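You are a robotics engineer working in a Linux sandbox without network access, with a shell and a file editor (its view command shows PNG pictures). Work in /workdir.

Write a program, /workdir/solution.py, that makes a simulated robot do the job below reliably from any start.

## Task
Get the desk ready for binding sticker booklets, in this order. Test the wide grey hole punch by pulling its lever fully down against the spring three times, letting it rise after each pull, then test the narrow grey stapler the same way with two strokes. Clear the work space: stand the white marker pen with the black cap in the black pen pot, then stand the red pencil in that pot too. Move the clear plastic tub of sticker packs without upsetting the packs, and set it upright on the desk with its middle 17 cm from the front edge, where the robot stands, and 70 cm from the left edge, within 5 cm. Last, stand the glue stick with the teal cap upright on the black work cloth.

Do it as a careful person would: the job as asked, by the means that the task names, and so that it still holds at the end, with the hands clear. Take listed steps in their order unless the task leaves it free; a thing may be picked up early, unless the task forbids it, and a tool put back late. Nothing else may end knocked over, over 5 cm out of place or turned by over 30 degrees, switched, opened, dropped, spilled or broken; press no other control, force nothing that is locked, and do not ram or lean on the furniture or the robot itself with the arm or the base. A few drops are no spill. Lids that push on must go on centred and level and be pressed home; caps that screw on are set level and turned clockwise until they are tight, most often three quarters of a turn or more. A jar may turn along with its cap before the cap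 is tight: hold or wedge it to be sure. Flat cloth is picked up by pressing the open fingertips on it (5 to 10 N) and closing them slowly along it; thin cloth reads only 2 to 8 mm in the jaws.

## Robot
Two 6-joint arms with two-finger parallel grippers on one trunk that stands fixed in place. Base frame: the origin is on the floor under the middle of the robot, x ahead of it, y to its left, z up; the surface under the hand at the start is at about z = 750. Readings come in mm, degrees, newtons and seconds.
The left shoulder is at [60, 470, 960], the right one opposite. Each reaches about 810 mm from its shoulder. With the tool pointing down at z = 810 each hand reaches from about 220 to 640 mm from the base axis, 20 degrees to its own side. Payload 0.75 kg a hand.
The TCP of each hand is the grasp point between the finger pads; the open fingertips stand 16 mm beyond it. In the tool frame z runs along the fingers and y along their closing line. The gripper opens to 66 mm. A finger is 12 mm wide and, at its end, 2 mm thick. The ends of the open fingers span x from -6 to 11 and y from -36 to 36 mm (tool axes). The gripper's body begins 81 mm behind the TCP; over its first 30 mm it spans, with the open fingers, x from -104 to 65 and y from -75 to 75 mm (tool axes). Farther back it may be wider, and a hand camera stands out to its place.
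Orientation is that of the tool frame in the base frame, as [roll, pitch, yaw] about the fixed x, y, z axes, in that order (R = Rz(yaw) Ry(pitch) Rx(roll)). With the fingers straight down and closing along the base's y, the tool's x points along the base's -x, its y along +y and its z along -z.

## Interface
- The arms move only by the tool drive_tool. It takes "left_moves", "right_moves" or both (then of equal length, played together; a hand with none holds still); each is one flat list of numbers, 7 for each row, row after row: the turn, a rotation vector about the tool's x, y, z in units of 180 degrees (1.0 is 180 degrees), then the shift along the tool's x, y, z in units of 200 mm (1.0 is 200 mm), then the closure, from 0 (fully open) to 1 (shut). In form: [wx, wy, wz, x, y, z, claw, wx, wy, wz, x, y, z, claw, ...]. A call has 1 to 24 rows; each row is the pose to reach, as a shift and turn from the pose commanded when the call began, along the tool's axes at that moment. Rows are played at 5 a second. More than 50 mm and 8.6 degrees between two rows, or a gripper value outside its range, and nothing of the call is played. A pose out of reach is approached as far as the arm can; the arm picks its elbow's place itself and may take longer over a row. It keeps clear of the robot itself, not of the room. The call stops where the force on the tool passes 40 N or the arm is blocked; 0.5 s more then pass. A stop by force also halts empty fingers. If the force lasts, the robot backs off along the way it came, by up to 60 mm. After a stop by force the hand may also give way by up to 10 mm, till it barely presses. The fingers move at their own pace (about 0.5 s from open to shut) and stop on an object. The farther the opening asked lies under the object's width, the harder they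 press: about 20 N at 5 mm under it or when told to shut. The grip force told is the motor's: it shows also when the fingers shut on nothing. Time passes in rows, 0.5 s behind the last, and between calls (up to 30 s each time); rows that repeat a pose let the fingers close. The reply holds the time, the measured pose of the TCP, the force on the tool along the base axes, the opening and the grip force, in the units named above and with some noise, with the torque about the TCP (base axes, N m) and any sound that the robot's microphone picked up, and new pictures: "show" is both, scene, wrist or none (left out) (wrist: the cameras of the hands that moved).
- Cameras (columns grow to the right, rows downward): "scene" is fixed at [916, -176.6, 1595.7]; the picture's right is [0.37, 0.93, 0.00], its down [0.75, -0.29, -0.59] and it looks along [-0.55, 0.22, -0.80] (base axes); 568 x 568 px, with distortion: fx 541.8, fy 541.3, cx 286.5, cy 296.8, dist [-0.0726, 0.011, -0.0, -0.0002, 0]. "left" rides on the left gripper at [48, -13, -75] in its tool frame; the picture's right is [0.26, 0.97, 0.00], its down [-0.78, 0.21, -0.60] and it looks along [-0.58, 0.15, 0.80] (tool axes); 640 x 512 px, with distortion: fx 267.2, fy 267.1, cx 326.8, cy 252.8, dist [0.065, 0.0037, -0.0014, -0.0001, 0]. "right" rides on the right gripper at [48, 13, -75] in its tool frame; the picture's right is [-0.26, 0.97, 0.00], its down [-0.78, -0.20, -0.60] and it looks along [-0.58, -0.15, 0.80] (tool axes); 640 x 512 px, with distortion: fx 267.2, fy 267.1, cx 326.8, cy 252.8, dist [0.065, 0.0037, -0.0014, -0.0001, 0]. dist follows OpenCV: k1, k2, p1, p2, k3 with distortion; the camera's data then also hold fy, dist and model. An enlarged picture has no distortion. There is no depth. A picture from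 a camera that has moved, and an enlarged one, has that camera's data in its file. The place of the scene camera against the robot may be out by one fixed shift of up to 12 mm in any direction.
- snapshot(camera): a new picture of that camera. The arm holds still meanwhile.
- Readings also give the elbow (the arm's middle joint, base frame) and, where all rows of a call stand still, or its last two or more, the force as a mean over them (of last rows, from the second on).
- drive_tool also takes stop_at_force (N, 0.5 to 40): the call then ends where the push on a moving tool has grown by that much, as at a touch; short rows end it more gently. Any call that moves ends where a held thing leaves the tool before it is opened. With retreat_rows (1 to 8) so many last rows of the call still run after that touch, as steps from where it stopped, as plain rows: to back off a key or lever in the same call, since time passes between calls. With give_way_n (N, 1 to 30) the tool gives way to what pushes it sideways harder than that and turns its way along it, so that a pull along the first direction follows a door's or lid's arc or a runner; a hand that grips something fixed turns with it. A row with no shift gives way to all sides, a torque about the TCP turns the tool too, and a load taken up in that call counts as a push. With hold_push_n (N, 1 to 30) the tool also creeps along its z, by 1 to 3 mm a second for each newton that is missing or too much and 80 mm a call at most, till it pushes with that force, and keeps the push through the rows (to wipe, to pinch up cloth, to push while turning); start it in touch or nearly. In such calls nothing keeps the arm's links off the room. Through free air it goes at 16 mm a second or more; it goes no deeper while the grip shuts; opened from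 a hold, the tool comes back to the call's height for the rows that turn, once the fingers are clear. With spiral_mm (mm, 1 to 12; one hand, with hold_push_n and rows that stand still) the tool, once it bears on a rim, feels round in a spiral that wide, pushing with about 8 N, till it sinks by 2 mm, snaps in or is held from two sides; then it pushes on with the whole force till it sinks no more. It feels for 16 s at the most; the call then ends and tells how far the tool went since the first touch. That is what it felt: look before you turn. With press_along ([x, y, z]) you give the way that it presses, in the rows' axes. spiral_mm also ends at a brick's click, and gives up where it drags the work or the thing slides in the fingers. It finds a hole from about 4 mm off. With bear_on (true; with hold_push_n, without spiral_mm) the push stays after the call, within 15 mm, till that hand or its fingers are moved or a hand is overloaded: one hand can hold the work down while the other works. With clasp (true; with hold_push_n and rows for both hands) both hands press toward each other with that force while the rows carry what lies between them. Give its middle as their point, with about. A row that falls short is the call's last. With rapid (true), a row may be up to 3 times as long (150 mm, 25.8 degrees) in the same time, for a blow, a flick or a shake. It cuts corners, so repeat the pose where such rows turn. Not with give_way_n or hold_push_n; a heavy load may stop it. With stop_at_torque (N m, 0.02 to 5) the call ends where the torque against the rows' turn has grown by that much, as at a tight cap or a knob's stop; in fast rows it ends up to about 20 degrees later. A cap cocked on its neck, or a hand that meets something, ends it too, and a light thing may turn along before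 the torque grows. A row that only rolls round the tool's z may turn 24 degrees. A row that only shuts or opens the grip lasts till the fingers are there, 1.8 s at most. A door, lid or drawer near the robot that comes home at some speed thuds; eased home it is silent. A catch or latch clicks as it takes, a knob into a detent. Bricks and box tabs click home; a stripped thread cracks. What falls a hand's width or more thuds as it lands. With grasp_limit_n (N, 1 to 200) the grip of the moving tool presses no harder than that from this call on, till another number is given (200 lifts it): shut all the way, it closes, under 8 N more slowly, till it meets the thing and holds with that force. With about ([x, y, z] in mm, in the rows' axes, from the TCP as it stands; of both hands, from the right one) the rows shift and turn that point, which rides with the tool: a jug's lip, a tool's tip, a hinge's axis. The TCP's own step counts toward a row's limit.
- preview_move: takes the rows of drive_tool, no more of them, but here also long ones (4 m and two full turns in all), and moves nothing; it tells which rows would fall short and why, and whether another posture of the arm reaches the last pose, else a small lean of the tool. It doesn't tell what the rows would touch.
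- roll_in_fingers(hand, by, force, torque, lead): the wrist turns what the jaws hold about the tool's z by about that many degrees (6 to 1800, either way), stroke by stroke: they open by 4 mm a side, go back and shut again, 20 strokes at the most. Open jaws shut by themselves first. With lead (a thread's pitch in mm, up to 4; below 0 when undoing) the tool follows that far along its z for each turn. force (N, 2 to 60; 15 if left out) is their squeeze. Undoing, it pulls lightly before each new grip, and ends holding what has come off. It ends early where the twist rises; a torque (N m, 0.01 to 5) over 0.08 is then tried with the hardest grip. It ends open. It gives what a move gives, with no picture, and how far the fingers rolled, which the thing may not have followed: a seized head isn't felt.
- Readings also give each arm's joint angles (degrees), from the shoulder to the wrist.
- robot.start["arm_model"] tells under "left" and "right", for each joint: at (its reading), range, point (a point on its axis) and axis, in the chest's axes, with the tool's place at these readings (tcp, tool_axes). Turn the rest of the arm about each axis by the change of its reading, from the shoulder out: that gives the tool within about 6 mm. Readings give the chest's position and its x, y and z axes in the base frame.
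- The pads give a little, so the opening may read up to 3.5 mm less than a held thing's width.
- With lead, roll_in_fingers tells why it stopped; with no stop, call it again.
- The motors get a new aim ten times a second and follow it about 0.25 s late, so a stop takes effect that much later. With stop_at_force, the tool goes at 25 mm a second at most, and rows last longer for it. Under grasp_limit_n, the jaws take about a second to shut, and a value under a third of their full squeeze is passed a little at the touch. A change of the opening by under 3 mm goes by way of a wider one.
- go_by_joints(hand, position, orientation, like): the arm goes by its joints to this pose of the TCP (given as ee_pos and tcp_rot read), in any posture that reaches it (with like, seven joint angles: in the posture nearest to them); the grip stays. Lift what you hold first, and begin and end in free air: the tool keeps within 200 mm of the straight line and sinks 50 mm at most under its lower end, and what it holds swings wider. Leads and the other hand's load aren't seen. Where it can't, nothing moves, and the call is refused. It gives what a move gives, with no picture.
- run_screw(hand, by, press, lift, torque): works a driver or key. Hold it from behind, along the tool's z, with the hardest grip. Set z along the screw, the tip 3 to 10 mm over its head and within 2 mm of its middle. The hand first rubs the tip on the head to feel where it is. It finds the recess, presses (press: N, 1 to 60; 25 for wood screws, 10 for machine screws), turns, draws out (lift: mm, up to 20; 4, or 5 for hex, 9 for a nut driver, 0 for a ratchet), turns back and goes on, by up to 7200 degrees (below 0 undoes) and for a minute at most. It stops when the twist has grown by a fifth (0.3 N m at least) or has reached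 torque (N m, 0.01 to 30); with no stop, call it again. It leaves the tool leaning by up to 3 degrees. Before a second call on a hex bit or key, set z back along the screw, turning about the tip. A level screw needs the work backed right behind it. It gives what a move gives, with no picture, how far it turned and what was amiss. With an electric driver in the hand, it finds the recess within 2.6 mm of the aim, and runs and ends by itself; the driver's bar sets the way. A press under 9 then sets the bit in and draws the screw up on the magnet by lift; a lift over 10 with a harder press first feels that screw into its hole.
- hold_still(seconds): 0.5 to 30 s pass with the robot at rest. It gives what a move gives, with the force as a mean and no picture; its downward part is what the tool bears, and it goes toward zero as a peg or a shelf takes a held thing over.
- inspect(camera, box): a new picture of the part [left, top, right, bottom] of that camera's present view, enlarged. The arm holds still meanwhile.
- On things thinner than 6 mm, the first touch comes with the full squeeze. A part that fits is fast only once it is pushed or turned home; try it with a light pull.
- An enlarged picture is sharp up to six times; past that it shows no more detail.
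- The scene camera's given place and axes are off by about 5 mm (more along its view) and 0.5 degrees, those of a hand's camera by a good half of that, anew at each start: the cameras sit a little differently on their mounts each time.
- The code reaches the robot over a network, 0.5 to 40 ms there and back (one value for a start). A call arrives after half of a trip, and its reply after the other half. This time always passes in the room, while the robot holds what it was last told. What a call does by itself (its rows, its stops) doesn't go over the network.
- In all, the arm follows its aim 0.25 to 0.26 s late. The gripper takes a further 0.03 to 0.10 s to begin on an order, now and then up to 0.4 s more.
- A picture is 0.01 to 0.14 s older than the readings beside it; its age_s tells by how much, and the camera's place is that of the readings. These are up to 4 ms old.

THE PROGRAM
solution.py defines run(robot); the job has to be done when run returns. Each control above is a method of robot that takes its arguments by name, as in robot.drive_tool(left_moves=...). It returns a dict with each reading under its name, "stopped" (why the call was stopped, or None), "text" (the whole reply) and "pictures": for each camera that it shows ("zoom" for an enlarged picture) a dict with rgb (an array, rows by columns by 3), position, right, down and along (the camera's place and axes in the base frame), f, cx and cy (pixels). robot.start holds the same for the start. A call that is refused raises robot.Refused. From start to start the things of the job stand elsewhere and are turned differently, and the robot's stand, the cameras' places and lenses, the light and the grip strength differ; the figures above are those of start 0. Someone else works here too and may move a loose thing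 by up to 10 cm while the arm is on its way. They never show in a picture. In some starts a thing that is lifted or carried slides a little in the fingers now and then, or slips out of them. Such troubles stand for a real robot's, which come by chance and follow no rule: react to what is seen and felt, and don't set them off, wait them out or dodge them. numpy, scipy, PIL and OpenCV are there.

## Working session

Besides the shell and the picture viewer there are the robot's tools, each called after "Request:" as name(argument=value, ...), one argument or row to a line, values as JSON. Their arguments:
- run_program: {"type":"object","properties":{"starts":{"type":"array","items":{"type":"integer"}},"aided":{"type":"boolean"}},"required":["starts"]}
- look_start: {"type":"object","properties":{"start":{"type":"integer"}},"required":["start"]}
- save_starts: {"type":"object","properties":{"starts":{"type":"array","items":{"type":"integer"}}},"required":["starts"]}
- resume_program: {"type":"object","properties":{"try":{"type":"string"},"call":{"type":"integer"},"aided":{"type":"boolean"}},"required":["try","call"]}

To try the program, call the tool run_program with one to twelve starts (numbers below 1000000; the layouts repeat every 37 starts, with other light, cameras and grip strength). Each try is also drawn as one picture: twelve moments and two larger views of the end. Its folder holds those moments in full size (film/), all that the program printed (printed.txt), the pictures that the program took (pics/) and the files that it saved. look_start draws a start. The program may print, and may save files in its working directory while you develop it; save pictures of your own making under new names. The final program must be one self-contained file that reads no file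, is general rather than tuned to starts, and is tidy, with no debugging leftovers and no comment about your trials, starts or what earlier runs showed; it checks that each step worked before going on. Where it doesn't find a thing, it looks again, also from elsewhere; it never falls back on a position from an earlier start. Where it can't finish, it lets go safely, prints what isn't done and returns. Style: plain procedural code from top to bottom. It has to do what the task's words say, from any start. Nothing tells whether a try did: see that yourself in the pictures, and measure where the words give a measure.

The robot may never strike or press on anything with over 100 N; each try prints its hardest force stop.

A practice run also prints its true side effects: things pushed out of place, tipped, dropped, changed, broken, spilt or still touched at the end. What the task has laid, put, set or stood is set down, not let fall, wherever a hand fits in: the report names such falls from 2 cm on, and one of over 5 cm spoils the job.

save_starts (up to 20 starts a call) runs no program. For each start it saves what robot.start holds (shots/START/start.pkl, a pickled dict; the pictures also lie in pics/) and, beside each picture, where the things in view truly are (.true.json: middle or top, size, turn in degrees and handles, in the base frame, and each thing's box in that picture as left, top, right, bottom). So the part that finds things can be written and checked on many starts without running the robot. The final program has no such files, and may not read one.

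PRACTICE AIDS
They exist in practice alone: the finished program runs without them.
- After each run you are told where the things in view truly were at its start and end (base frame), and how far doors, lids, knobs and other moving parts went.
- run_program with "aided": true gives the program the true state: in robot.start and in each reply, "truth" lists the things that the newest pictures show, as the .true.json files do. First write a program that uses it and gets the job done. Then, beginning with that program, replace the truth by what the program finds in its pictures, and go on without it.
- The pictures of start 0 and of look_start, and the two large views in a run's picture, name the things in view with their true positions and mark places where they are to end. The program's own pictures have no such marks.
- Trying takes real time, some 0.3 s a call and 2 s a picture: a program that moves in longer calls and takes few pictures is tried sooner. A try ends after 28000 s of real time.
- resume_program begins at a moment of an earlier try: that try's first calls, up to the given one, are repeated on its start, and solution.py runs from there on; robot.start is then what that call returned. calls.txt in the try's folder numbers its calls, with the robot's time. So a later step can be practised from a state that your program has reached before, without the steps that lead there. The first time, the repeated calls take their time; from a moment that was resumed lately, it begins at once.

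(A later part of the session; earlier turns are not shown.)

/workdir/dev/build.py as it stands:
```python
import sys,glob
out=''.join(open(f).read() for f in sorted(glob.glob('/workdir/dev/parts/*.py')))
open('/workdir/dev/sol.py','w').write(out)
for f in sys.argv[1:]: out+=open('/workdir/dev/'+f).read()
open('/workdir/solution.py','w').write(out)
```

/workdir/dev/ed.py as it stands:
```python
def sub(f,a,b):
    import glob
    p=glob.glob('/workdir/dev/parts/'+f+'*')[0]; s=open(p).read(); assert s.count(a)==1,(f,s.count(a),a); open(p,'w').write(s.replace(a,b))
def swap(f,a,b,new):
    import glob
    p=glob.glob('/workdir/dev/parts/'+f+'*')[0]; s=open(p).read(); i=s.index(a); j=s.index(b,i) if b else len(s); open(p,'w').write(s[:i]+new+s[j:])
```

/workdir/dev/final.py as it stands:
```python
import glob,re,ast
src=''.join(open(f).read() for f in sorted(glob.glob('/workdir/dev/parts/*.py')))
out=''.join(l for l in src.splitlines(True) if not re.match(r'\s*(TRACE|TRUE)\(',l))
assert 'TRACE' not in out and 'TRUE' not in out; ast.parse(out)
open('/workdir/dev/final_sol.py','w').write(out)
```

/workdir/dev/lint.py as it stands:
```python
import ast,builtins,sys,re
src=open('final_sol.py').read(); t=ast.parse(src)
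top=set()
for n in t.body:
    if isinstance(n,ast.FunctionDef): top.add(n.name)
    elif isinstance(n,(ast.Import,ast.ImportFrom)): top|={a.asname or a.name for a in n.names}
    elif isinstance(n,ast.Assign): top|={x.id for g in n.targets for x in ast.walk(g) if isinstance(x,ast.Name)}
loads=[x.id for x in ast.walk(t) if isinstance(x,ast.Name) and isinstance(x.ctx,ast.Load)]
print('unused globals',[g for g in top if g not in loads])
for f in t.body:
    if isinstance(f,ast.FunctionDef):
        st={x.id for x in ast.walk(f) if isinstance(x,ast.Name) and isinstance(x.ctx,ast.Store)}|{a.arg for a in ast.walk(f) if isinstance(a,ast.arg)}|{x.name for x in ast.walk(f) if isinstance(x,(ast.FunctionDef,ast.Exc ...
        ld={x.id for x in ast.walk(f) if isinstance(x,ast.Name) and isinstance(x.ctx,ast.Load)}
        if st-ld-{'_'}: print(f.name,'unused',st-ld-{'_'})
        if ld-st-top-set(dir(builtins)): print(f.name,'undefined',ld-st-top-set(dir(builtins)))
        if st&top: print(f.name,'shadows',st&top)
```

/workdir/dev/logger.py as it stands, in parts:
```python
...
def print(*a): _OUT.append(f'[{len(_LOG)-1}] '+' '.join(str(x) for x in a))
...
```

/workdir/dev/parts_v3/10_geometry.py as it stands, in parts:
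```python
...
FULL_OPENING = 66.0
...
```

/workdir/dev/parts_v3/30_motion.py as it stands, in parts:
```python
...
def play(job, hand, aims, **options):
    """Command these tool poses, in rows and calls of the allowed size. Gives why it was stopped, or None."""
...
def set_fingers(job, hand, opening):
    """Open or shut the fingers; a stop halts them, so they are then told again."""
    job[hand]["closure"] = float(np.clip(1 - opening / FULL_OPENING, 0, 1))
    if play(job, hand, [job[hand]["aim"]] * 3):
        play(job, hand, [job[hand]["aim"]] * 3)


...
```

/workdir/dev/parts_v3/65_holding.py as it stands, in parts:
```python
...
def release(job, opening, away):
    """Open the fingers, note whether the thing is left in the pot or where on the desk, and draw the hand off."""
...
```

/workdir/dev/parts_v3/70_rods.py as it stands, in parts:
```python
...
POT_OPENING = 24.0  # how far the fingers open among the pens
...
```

View /workdir/viz/b.png

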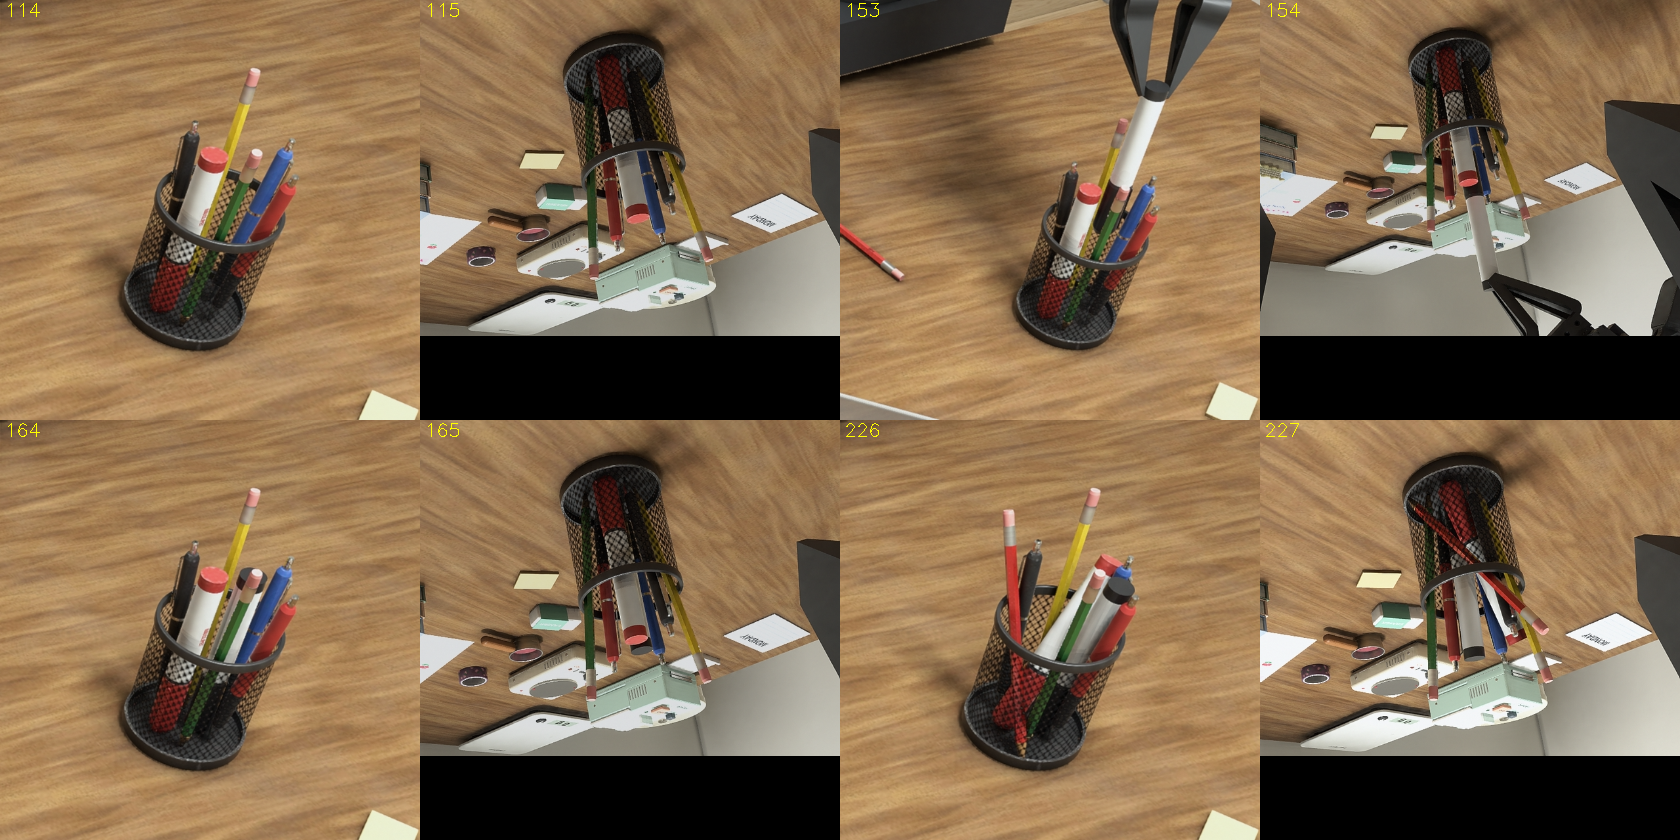

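View /workdir/viz/a.png

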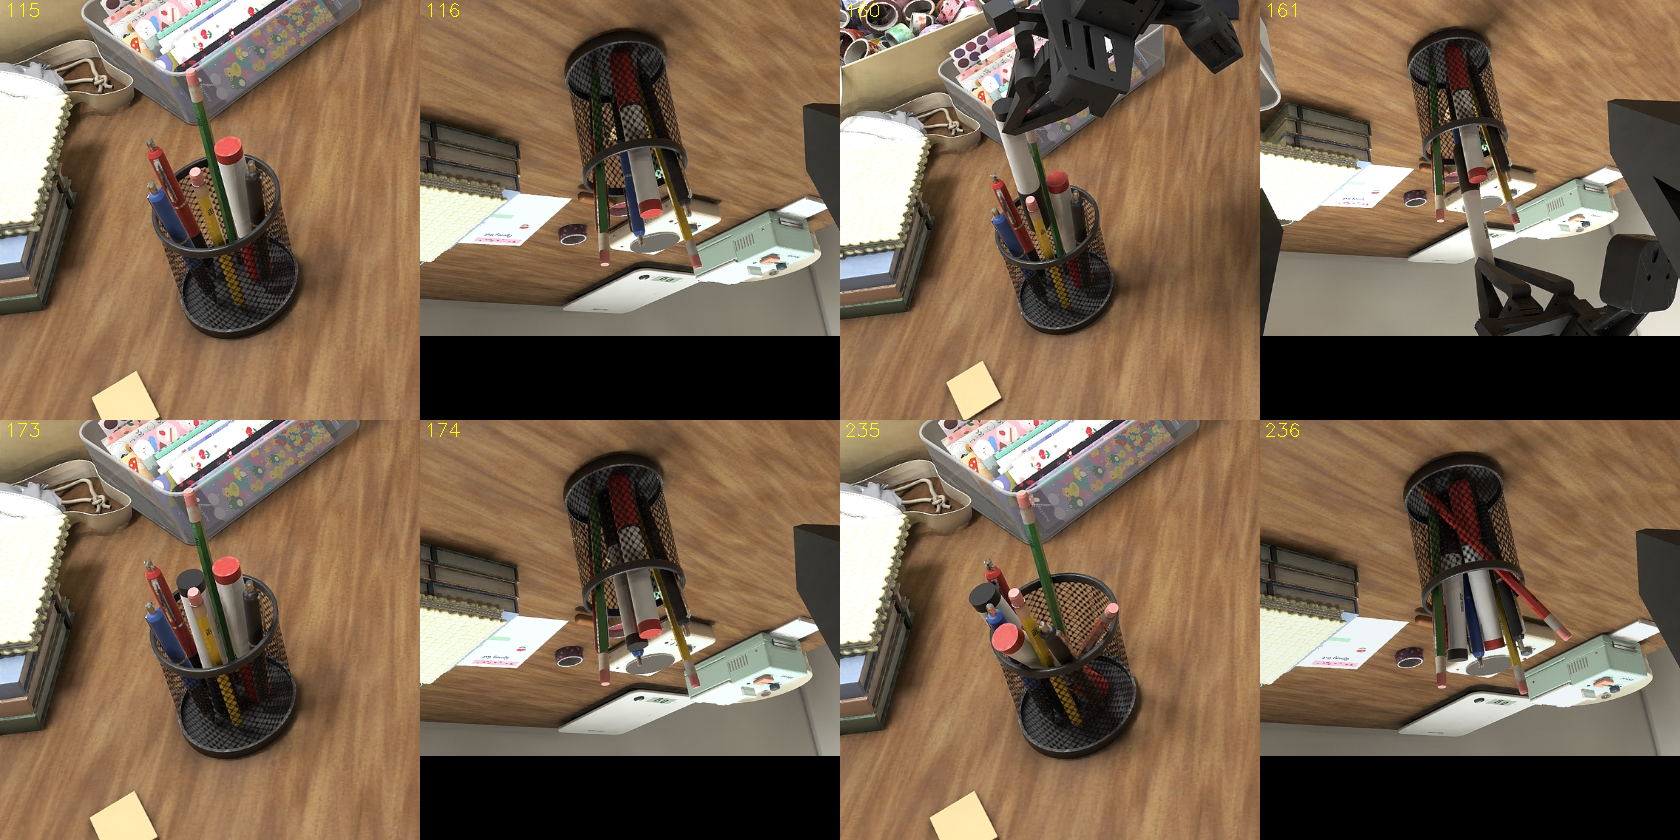

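```bash
cd /workdir; echo 0 > /tmp/variant; chmod 666 /tmp/variant; cat > dev/exp.py <<'E'
import numpy as np
from scipy.spatial.transform import Rotation
V=VARIANT
def run(robot):
    def show(r,t): print(t,r.get('left_gripper_width'),r.get('left_grasp_force'),r.get('left_ft_force'),[(t['centre'],t['yaw'],t['tilt'],t['foot_top_z']) for t in r.get('truth',[]) if t['name']=='pencil'][:1])
    R=Rotation.from_euler('xyz',robot.start['left_tcp_rot'],degrees=True).as_matrix()
    def go(d,c=1,n=4,**k):
        s=R.T@np.array(d,float)/200
        show(robot.drive_tool(left_moves=[float(v) for i in list(range(1,n+1))+[n] for v in (0,0,0,*(s*i/n),c)],**k),(d,c))
    if V==0: go((0,0,0),1,6,grasp_limit_n=1.5)
    if V==1: go((0,0,-11))
    go((0,0,0),1-24/66,3)
E
sed 's/VARIANT/0/' dev/exp.py > solution.py
```

```text
(no output)
```

Request:
resume_program(
  try="048_start33",
  call=144,
  aided=true,
)

```text
start 33: the program ran to its end; ended at 310 s after 2 calls; force stops 0; side effects: none; picture: runs/052_start33/film.png
truly, at the start (base frame, mm): hole punch lever middle [330.0, -110.0, 808.0], turned to -0.0 degrees (shut 0.0, open 16.0); stapler arm middle [360.0, 69.0, 791.0], turned to -0.0 degrees (shut 0.0, open 9.0); marker pen middle [426.0, 80.0, 759.0], turned -110.0 degrees; pencil middle [365.0, 270.0, 754.0], turned -170.0 degrees; sticker tub middle [639.0, 77.0, 783.0], turned -135.0 degrees; desk front strip top [275.0, 50.0, 750.0], turned -90.0 degrees; glue stick middle [336.0, -208.0, 798.0], turned 138.0 degrees; work cloth middle [567.0, -239.0, 751.0]; hole punch middle [340.0, -110.0, 769.0], turned -90.0 degrees; stapler middle [360.0, 70.0, 766.0], turned -90.0 degrees; pen middle [516.0, 379.0, 825.0], turned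 14.0 degrees; pencil middle [519.0, 408.0, 839.0], turned -41.0 degrees; pencil middle [567.0, 366.0, 839.0], turned 140.0 degrees; marker pen middle [537.0, 371.0, 821.0], turned -176.0 degrees; pen middle [550.0, 414.0, 825.0], turned -100.0 degrees; pen middle [570.0, 397.0, 825.0], turned -162.0 degrees
truly, at the end (base frame, mm): hole punch lever middle [330.0, -110.0, 808.0], turned to -0.0 degrees (shut 0.0, open 16.0); stapler arm middle [360.0, 69.0, 791.0], turned to -0.0 degrees (shut 0.0, open 9.0); marker pen middle [547.0, 390.0, 821.0], turned 40.0 degrees; pen pot top [543.0, 387.0, 754.0], turned 78.0 degrees; pencil middle [555.0, 357.0, 840.0], turned 134.0 degrees; sticker tub middle [639.0, 77.0, 783.0], turned -135.0 degrees; desk front strip top [275.0, 50.0, 750.0], turned -90.0 degrees; glue stick middle [336.0, -208.0, 798.0], turned 138.0 degrees; work cloth middle [567.0, -239.0, 751.0]; pencil middle [567.0, 366.0, 839.0], turned 140.0 degrees; pen middle [516.0, 379.0, 825.0], turned 14.0 degrees; pencil middle [519.0, 408.0, 839.0], turned -41.0 degrees; marker pen middle [537.0, 371.0, 821.0], turned -176.0 degrees; pen middle [570.0, 397.0, 824.0], turned -162.0 degrees; pen middle [550.0, 414.0, 825.0], turned -100.0 degrees; pen pot middle [543.0, 387.0, 799.0], turned 78.0 degrees
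truly, parts that move: hole punch lever turns from 0 (shut) to 16 (open) degrees: -0 at the start, -0 to -0 on the way, -0 at the end; stapler arm turns from 0 (shut) to 9 (open) degrees: -0 at the start, -0 to -0 on the way, -0 at the end
((0, 0, 0), 1) 6.6 3.9 [-6.9, 4.7, 3.0] [([554.0, 357.0, 850.0], 134.0, 88, [764.0, 936.0])]
((0, 0, 0), 0.6363636363636364) 24.3 0.0 [-10.0, 6.3, 2.3] [([555.0, 357.0, 840.0], 134.0, 88, [754.0, 926.0])]
```

```bash
cd /workdir; sed 's/VARIANT/1/' dev/exp.py > solution.py
```

```text
(no output)
```

Request:
resume_program(
  try="048_start33",
  call=144,
  aided=true,
)

```text
start 33: the program ran to its end; ended at 309 s after 2 calls; force stops 0; side effects: none; picture: runs/053_start33/film.png
truly, at the start (base frame, mm): hole punch lever middle [330.0, -110.0, 808.0], turned to -0.0 degrees (shut 0.0, open 16.0); stapler arm middle [360.0, 69.0, 791.0], turned to -0.0 degrees (shut 0.0, open 9.0); marker pen middle [426.0, 80.0, 759.0], turned -110.0 degrees; pencil middle [365.0, 270.0, 754.0], turned -170.0 degrees; sticker tub middle [639.0, 77.0, 783.0], turned -135.0 degrees; desk front strip top [275.0, 50.0, 750.0], turned -90.0 degrees; glue stick middle [336.0, -208.0, 798.0], turned 138.0 degrees; work cloth middle [567.0, -239.0, 751.0]; hole punch middle [340.0, -110.0, 769.0], turned -90.0 degrees; stapler middle [360.0, 70.0, 766.0], turned -90.0 degrees; pen middle [516.0, 379.0, 825.0], turned 14.0 degrees; pencil middle [519.0, 408.0, 839.0], turned -41.0 degrees; pencil middle [567.0, 366.0, 839.0], turned 140.0 degrees; marker pen middle [537.0, 371.0, 821.0], turned -176.0 degrees; pen middle [550.0, 414.0, 825.0], turned -100.0 degrees; pen middle [570.0, 397.0, 825.0], turned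 -162.0 degrees
truly, at the end (base frame, mm): hole punch lever middle [330.0, -110.0, 808.0], turned to -0.0 degrees (shut 0.0, open 16.0); stapler arm middle [360.0, 69.0, 791.0], turned to -0.0 degrees (shut 0.0, open 9.0); marker pen middle [546.0, 390.0, 822.0], turned 2.0 degrees; pen pot top [543.0, 387.0, 754.0], turned 78.0 degrees; pencil middle [562.0, 397.0, 827.0], turned -107.0 degrees; sticker tub middle [639.0, 77.0, 783.0], turned -135.0 degrees; desk front strip top [275.0, 50.0, 750.0], turned -90.0 degrees; glue stick middle [336.0, -208.0, 798.0], turned 138.0 degrees; work cloth middle [567.0, -239.0, 751.0]; pencil middle [568.0, 366.0, 839.0], turned 143.0 degrees; pen middle [516.0, 379.0, 825.0], turned 14.0 degrees; marker pen middle [538.0, 371.0, 821.0], turned -175.0 degrees; pencil middle [519.0, 408.0, 839.0], turned -41.0 degrees; pen middle [570.0, 397.0, 824.0], turned -163.0 degrees; pen middle [550.0, 414.0, 825.0], turned -100.0 degrees; pen pot middle [543.0, 387.0, 799.0], turned 78.0 degrees
truly, parts that move: hole punch lever turns from 0 (shut) to 16 (open) degrees: -0 at the start, -0 to -0 on the way, -0 at the end; stapler arm turns from 0 (shut) to 9 (open) degrees: -0 at the start, -0 to -0 on the way, -0 at the end
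((0, 0, -11), 1) 5.5 33.6 [-9.5, 5.9, 6.4] [([556.0, 357.0, 840.0], 134.0, 88, [754.0, 926.0])]
((0, 0, 0), 0.6363636363636364) 24.1 0.0 [-5.0, 3.5, 4.4] [([562.0, 397.0, 827.0], -107.0, 85, [752.0, 902.0])]
```

```bash
cd /workdir/dev; cat > /tmp/e.py <<'E'
from ed import sub,swap
swap('30','def set_fingers','def open_fingers','''def set_fingers(job, hand, opening, squeeze=FULL_SQUEEZE):
    """Open or shut the fingers; a stop halts them, so they are then told again."""
    job[hand]["closure"] = float(np.clip(1 - opening / FULL_OPENING, 0, 1))
    if play(job, hand, [job[hand]["aim"]] * 3, grasp_limit_n=squeeze):
        play(job, hand, [job[hand]["aim"]] * 3, grasp_limit_n=squeeze)


def slacken(job, hand):
    """Take the squeeze off the pads, which would flick a light thing away if they opened from it."""
    play(job, hand, [job[hand]["aim"]] * 7, grasp_limit_n=LIGHT_SQUEEZE)


''')
sub('30','''while the tool goes down
''','''while the tool goes down
LIGHT_SQUEEZE, FULL_SQUEEZE = 1.5, 200.0  # limits for the grip in newtons; the larger one means none
''')
sub('65','''    job["grip"], job[hand]["weight"] = None, 0.0
    set_fingers(job, hand, opening)
''','''    job["grip"], job[hand]["weight"] = None, 0.0
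    set_fingers(job, hand, opening, LIGHT_SQUEEZE)
''')
sub('65','''    set_fingers(job, hand, grip["width"] + 5)
''','''    slacken(job, hand)
    set_fingers(job, hand, grip["width"] + 5, LIGHT_SQUEEZE)
''')
sub('70','''            release(job, POT_OPENING''','''            slacken(job, hand)
            release(job, POT_OPENING''')
E
PYTHONPATH=. python3 /tmp/e.py; grep -n "set_fingers\|release(\|set_down(" parts/*; cat parts/80_tub.py parts/85_glue.py
```

```text
parts/30_motion.py:192:def set_fingers(job, hand, opening, squeeze=FULL_SQUEEZE):
parts/30_motion.py:207:        set_fingers(job, hand, FULL_OPENING)
parts/60_levers.py:56:        set_fingers(job, hand, 0)
parts/65_holding.py:31:    set_fingers(job, hand, opening)
parts/65_holding.py:37:        set_fingers(job, hand, width + 4)
parts/65_holding.py:39:    set_fingers(job, hand, 0)
parts/65_holding.py:72:def release(job, opening, away):
parts/65_holding.py:82:    set_fingers(job, hand, opening, LIGHT_SQUEEZE)
parts/65_holding.py:87:def set_down(job, pose):
parts/65_holding.py:99:    set_fingers(job, hand, grip["width"] + 5, LIGHT_SQUEEZE)
parts/65_holding.py:100:    release(job, grip["opening"], 44 * (UP - pose[:3, 2]))
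parts/65_holding.py:112:        set_down(job, rest)
parts/65_holding.py:114:        release(job, grip["opening"], 50 * UP)
parts/70_rods.py:97:    set_fingers(job, hand, 0)
parts/70_rods.py:154:        set_down(job, shifted(job["relay"][2], 1.5 * UP))
parts/70_rods.py:492:            release(job, POT_OPENING, -50 * true_pose(job, hand)[:3, 2] + 15 * UP)
parts/80_tub.py:76:    set_fingers(job, hand, 36)
parts/80_tub.py:172:    set_down(job, shifted(way[-1], -height * UP))
parts/85_glue.py:113:    set_down(job, upright_over(job, foot + CLOTH_TOP * UP, azimuth))


# ----------------------------------------------------------------------------------------------------- tub

# The packs lean away from the front wall, which leaves room to pinch that wall from above.
TUB_WALL, TUB_RIM, WALL_THICKNESS = 73.0, 66.0, 3.0
TUB_SHAPE = np.c_[outline(89, 53.5, 15, 6, 40), np.full(40, 6)]
TUB_SAG, TUB_WEIGHT = 6.0, 6.5
TUB_TOLERANCE = 43.0  # the 50 mm that are allowed, less the error of the measure


def wall_grip(tub, along, depth, fingers, side):
    """The tool pose astride the tub's front wall, with the fingers pointing this way."""
    across = side * unit(tub[:3, 1] - (tub[:3, 1] @ fingers) * fingers)
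    return frame(place(tub, [along, TUB_WALL, TUB_RIM - depth]), np.c_[np.cross(across, fingers), across, fingers])


def wall_room(job, hand, pose, opening):
    """How far the hand stays from the other things, and its body from the top of the tub."""
    room = min(room_at(job, hand, shifted(pose, rise * UP), opening, "tub") for rise in (0, 45))
    return min(room, over_desk(carry_balls(pose, HAND_BALLS)) - TUB_RIM)


def pinch_pose(tub, lean, depth=34, side=1):
    return wall_grip(tub, 0, depth, unit(tub[:3, :3] @ np.tan(np.radians([lean, -TUB_SAG, -45]))), side)


def pinches(job, least_ease):
    """The grips by which the tub can be carried level, each as worth, hand and pose; the best comes first."""
    options = []
    for hand, lean, side, depth in product(SIDE, (0, -10, 10, -20, 20, -25, 25, -30, 30), (1, -1), (34, 28)):
        pose = pinch_pose(where(job, "tub"), lean, depth, side)
        if ease(hand, pose) > least_ease and (depth == 34 or abs(lean) == 30):
            room = wall_room(job, hand, pose, 26)
            if room > 4:
                options.append((min(room, 15) + min(ease(hand, pose), 20) - abs(lean) / 2, hand, pose))
    return sorted(options, key=lambda option: -option[0])


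def stretch(tub):
    """How far a wrist has to go from its shoulder, at the least, to pinch the tub at this pose."""
    return min(np.linalg.norm(place(pinch_pose(tub, lean), [0, 0, -HAND_LENGTH]) - shoulder(hand))
               for hand in SIDE for lean in (-20, 0, 20))


def best_pull(job, hand, pose):
    """The worth and the shift of the best pull from a pose. It runs through the tub's middle, so as not to turn it."""
    tub, options = where(job, "tub"), [(-999.0, np.zeros(3))]
    direction = unit((pose[:3, 3] - tub[:3, 3]) * [1, 1, 0])
    for length in range(45, 131, 17):
        way, drawn = length * direction, (length - 14) * direction
        gap = min(block_gaps(carry_balls(shifted(tub, part * drawn), TUB_SHAPE), blocks_but(job, "tub")).min()
                  for part in (0.4, 0.7, 1))
        room = min(wall_room(job, hand, shifted(pose, part * way), 36) for part in (0, 0.5, 1)) if gap > 4 else 0
        if room > 4 and stretch(shifted(tub, drawn)) < stretch(tub) - 10:
            options.append((min(room, 15) + min(gap, 25) - max(stretch(shifted(tub, drawn)), 490) / 2, way))
    return max(options, key=lambda option: option[0])


def pulls(job):
    """The poses, with open fingers astride the front wall, from which a leaning hand can draw the tub nearer."""
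    tub, options = where(job, "tub"), []
    for hand, along, lean, side in product(SIDE, (-70, -50, -25, 0, 25, 50, 70), (25, 32, 39, 46, 53), (1, -1)):
        fingers = pointing(heading(tub[:3, 3] - shoulder(hand)), lean, 0)[:, 2]
        pose = shifted(wall_grip(tub, along, 19, fingers, side), 2 * tub[:3, 1])
        if reach_joints(hand, pose) is not None:
            worth, way = best_pull(job, hand, pose)
            if way.any():
                options.append((worth + 2 * min(ease(hand, pose), 14) - lean / 4 - along ** 2 / 300, hand, pose))
    return sorted(options, key=lambda option: -option[0])


def pull_nearer(job):
    hand, pose = approach(job, "tub", lambda job, name: first_of(pulls(job), name), 70)
    way, back = best_pull(job, hand, pose)[1], -50 * pose[:3, 2]
    set_fingers(job, hand, 36)
    stopped = move(job, hand, shifted(pose, back), within=2.0)
    last_look(job, "tub", hand)
    if stopped or move(job, hand, pose, step=6.0, learn=False) or true_pose(job, hand)[2, 3] - pose[2, 3] > 8:
        raise RuntimeError("the fingers did not get over the tub's wall")
    move(job, hand, shifted(pose, way), step=7.0, learn=False)
    drawn = (true_pose(job, hand)[:3, 3] - pose[:3, 3]) * [1, 1, 0]
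    drawn -= 14 * unit(drawn)
    TRACE("pulled", way, drawn, true_pose(job, hand)[2, 3] - pose[2, 3], job["reading"]["stopped"], job["reading"][hand + "_ft_force"])
    note(job, "tub", shifted(where(job, "tub"), drawn))
    move(job, hand, shifted(pose, drawn), step=6.0, learn=False)
    move(job, hand, shifted(pose, drawn + back), step=10.0)


def plan_tub_way(job, hand, pose, height):
    """The tool poses that take the tub, raised by this much, between the things to its goal, or None.

    The cheapest way is sought on a grid of shifts and turns; nearness to a thing and a stretched arm cost extra.
    """
    tub, hand_balls = where(job, "tub"), np.r_[finger_balls(10)[2::2], HAND_BALLS]
    middle, to_goal = tub[:3, 3], (job["tub_goal"] - tub[:3, 3])[:2]
    xs, ys = (10.0 * np.arange(min(far // 10, 0) - 8, max(far // 10, 0) + 9) for far in to_goal)
    turns, shifts = np.arange(-120, 121, 6), level_grid(xs, ys, 0)
    bodies = [(carry_balls(tub, TUB_SHAPE), blocks_but({**job, "berth": 0.0}, "tub")),
              (carry_balls(pose, hand_balls), blocks_but(job, "tub"))]

    def turned(turn):
        return frame(middle, turn_z(turn)) @ frame(-middle)

    def gaps_at(turn, offsets):
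        moves = np.pad(offsets.reshape(-1, 1, 3), ((0, 0), (0, 0), (0, 1)))
        gaps = [block_gaps((carry_balls(turned(turn), balls) + moves).reshape(-1, 4), blocks)
                for balls, blocks in bodies]
        return np.minimum(*(part.reshape(*offsets.shape[:-1], -1).min(-1) for part in gaps))

    def crowding(gaps):
        return (np.maximum(28 - gaps, 0) / 3) ** 2 + 1e3 * (gaps < -2)

    gaps = np.stack([gaps_at(turn, shifts + height * UP) for turn in turns], -1)
    wrists = np.array([place(turned(turn) @ pose, [0, 0, -HAND_LENGTH]) for turn in turns])
    arms, joints = np.moveaxis(shifts[:, :, None] + wrists - shoulder(hand), -1, 0), solve_joints(hand, pose)
    reach, wound = np.linalg.norm(arms, axis=0), joints[5] - joints[0] + SIDE[hand] * (heading(arms) - turns)
    extra = crowding(gaps) + np.maximum(np.abs(reach - 360) - 165, 0) ** 2 / 10 + 1e3 * (np.abs(wound) > 155)
    off = np.linalg.norm(shifts[..., :2] - to_goal, axis=-1)
    ends, near = np.full(gaps.shape, 1e9), off < 30
    ends[near] = off[near, None] ** 2 + 8 * crowding(np.stack([gaps_at(turn, shifts[near]) for turn in turns], -1))
    steps = 10 * np.linalg.norm(np.indices((3, 3, 3)) - 1, axis=0)
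    cost = ends
    for _ in range(110):
        cost = np.minimum(cost, grey_erosion(cost, structure=-steps, mode="nearest") + extra)
    nodes = [(int(np.abs(xs).argmin()), int(np.abs(ys).argmin()), len(turns) // 2)]
    padded = np.pad(cost, 1, constant_values=1e9)
    while cost[nodes[-1]] < ends[nodes[-1]]:
        around = padded[tuple(slice(k, k + 3) for k in nodes[-1])] + steps
        around[1, 1, 1] = np.inf
        nodes.append(tuple(np.add(nodes[-1], np.unravel_index(around.argmin(), around.shape)) - 1))
    stations = np.array([[xs[i], ys[j], turns[k]] for i, j, k in nodes[:1] * 2 + nodes + nodes[-1:] * 2])
    nudges = level_grid(np.arange(-6, 7, 2), np.arange(-6, 7, 2), height).reshape(-1, 3)
    for _ in range(3):
        stations, tightest = uniform_filter1d(stations, 3, axis=0, mode="nearest"), []
        for station in stations[3:]:
            near = np.array([gaps_at(station[2] + turn, nudges + [*station[:2], 0]) for turn in (-2, 0, 2)])
            worth = np.minimum(near, 11) - 0.2 * np.linalg.norm(nudges[:, :2], axis=1) - [[0.6], [0], [0.6]]
            k, i = np.unravel_index(worth.argmax(), worth.shape)
            station += [*nudges[i, :2], 2 * k - 2]
            tightest.append(near[k, i])
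    TRACE("way", hand, height, len(nodes), round(cost[nodes[0]]), "gap", round(min(gaps[node] for node in nodes)), np.round(tightest).astype(int), "end", off[nodes[-1][:2]], np.linalg.norm(stations[-1, :2] - to_goal), turns[nodes[-1][2]], "reach", round(max(reach[node] for node in nodes)))
    if min(tightest) < 0 or ends[nodes[-1]] > 2e3:
        return None
    return [shifted(turned(turn) @ pose, [x, y, height]) for x, y, turn in stations]


def plan_carry(job):
    """A pinch, a height and a way for the tub: just over the desk if it fits through there, else over the stapler."""
    for height in (16, 95):
        for _, hand, pose in pinches(job, 4)[:4]:
            way = plan_tub_way(job, hand, pose, height)
            if way is not None and straight_way(hand, way) is not None:
                return hand, pose, height, way
    raise RuntimeError("there is no way for the tub")


def carry_tub(job):
    approach(job, "tub", lambda job, name: first_of(pinches(job, 4), name), 80)
    hand, pose, height, way = plan_carry(job)
    park(job, OTHER[hand])
    travel(job, hand, shifted(pose, 80 * UP))
    take(job, "tub", hand, pose, WALL_THICKNESS, 22, TUB_SHAPE, clear=58)
    job[hand]["weight"] = TUB_WEIGHT
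    check_grip(job, move(job, hand, way[0], step=4.0, learn=False))
    TRACE("lifted", true_pose(job, hand)[:3, 3] - way[0][:3, 3], job["reading"][hand + "_ft_force"]); TRUE(job, "sticker tub")
    for part in np.array_split(np.array(way), len(way) // 14 + 1):
        joints = straight_way(hand, [true_pose(job, hand), *part])
        check_grip(job, joints is None or follow(job, hand, joints, learn=False))
        job["tub_front"] = held_pose(job)[:3, 1]
        TRACE("carry", true_pose(job, hand)[:3, 3] - part[-1][:3, 3], held_pose(job)[:3, 3], heading(held_pose(job)[:2, 0]), opening_of(job, hand)); TRUE(job, "sticker tub")
    set_down(job, shifted(way[-1], -height * UP))


def tub_miss(job):
    """Look how far from its goal the tub stands."""
    park(job, *SIDE)
    look(job, "scene")
    view = zoom(job, "scene", where(job, "tub")[:3, 3], 240)
    if view is None or not spot(job, "tub", [view]):
        find_again(job, "tub")
    TRACE("off", where(job, "tub")[:3, 3] - job["tub_goal"]); TRUE(job, "sticker tub")
    return np.linalg.norm((where(job, "tub")[:3, 3] - job["tub_goal"])[:2])


def move_tub(job):
    if tub_miss(job) < TUB_TOLERANCE:
        return
    for least_ease in (13, 8, 4):
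        if not pinches(job, least_ease) and pulls(job):
            pull_nearer(job)
    for tolerance in (TUB_TOLERANCE - 7, TUB_TOLERANCE):
        carry_tub(job)
        if tub_miss(job) < tolerance:
            return
    raise RuntimeError("the tub does not stand at its goal")


# ---------------------------------------------------------------------------------------------- glue stick

CLOTH_XS, CLOTH_YS = np.arange(200, 850, 5.0), np.arange(-800, 801, 5.0)
CLOTH_TOP = 3.5  # the stick is let go at the top of the cloth's folds, so as not to press or drag it


def cloth_margins(views):
    """How far each spot of the desk lies inside the largest black patch, which is the bare part of the cloth."""
    dark = gather(views, "dark", level_grid(CLOTH_XS, CLOTH_YS, DESK + 2))[0]
    black = cv2.morphologyEx(np.uint8(dark > 0.5), cv2.MORPH_CLOSE, np.ones((3, 3)))
    margins = 5 * cv2.distanceTransform(np.pad(black, 1), cv2.DIST_L2, 5)[1:-1, 1:-1]
    patches = cv2.connectedComponents(np.uint8(margins > 10))[1]
    return margins * (patches == patches.flat[margins.argmax()])


def find_cloth(job):
    park(job, *SIDE)
    margins = cloth_margins([look(job, "scene")])
    if margins.max() < 45:
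        margins = cloth_margins(look_round(job, 15))
    if margins.max() < 45:
        raise RuntimeError("the work cloth was not found")
    return margins


def cloth_spot(job, hand, margins):
    """A spot well inside the cloth and toward its middle, clear of the things and within easy reach."""
    spots, margins = level_grid(CLOTH_XS, CLOTH_YS, DESK).reshape(-1, 3), margins.ravel()
    gaps = block_gaps(np.pad(spots, ((0, 0), (0, 1))), blocks_but(job, "glue stick"))
    reach = np.linalg.norm((spots - shoulder(hand))[:, :2], axis=1)
    off_middle = np.linalg.norm(spots - np.average(spots, axis=0, weights=margins), axis=1)
    cost = off_middle / 8 + np.maximum(reach - 500, 0) / 2 + 1e3 * (margins < 25)
    return spots[np.argmax(np.minimum(np.minimum(margins, gaps - 20), 60) - cost)]


def plan_top_grip(job, name, hand):
    """The hand's pose round the cap of the standing glue stick."""
    cap, options = place(where(job, name), [KINDS[name]["length"] / 2 - 22, 0, 0]), []
    for lean in (0, 15, 30):
        for roll in range(-180, 180, 15):
            pose = frame(cap, pointing(heading(cap - shoulder(hand)), lean, 0) @ turn_z(roll))
            room = min(room_at(job, hand, shifted(pose, rise * UP), 50, name) for rise in (0, 60))
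            cost = lean / 3 + lean * abs(np.sin(np.radians(roll))) + abs(roll) / 40
            options.append((min(room, 25) + min(ease(hand, pose), 20) / 2 - cost, room, pose))
    _, room, pose = max(options, key=lambda option: option[0])
    if room < 0:
        raise RuntimeError(f"no hand gets at the {name}")
    return hand, pose


def take_glue(job, hand, foot):
    """Take the glue stick by its cap, whether it stands or has fallen over."""
    name = "glue stick"

    def plan(job, name):
        if not stands(where(job, name)):
            raise RuntimeError(f"the {name} has fallen over")
        return plan_top_grip(job, name, hand)

    if stands(where(job, name)):
        _, pose = approach(job, name, plan, 75)
        take(job, name, hand, pose, 2 * KINDS[name]["radius"], 50, rod_shape(name), clear=50)
        job["grip"]["held"][1, 3], job["held_end"][name] = 0, 1
        lift(job, 25)
    else:
        take_by_end(job, name, hand, foot + 20 * UP)


def plan_standing(job, foot):
    """The azimuth of the fingers at which the held glue stick is best stood on this spot."""
    hand, now, options = job["grip"]["hand"], true_pose(job, job["grip"]["hand"]), []
    for azimuth in range(-180, 180, 10):
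        pose = upright_over(job, foot, azimuth)
        room = min(room_at(job, hand, shifted(pose, rise * UP), 50) for rise in (0, 40))
        turn = np.linalg.norm(difference(now, pose)[0])
        options.append((min(room, 25) + min(ease(hand, pose), 20) - turn / 20, room, azimuth))
    _, room, azimuth = max(options)
    if room < 0:
        raise RuntimeError("the hand cannot get over the cloth")
    return azimuth


def glue_on_cloth(job, hand):
    """Whether the glue stick stands upright with the cloth all round it. The hand looks from above to make sure."""
    name = "glue stick"

    def in_place():
        x, y = where(job, name)[:2, 3]
        margin = job["cloth"][np.abs(CLOTH_XS - x).argmin(), np.abs(CLOTH_YS - y).argmin()]
        return stands(where(job, name)) and margin > 20

    if in_place():
        open_fingers(job, hand)
        travel(job, hand, tool_at(hand, above(hand, plan_top_grip(job, name, hand)[1], 90)))
        if not spot(job, name, close_views(job, hand, where(job, name)[:3, 3], 190)):
            find_again(job, name)
    TRUE(job, name)
    return in_place()


def stand_glue(job):
    if "cloth" not in job:
        job["cloth"] = find_cloth(job)
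    hand = nearest_hand(job, "glue stick")
    if glue_on_cloth(job, hand):
        return
    foot = cloth_spot(job, hand, job["cloth"])
    take_glue(job, hand, foot)
    azimuth = plan_standing(job, foot)
    carry(job, upright_over(job, foot + 20 * UP, azimuth), within=2.0)
    set_down(job, upright_over(job, foot + CLOTH_TOP * UP, azimuth))
    if not glue_on_cloth(job, hand):
        raise RuntimeError("the glue stick does not stand on the cloth")
```

```bash
cd /workdir/dev; python3 build.py logger.py; python3 final.py; python3 lint.py
```

```text
unused globals ['run']
```

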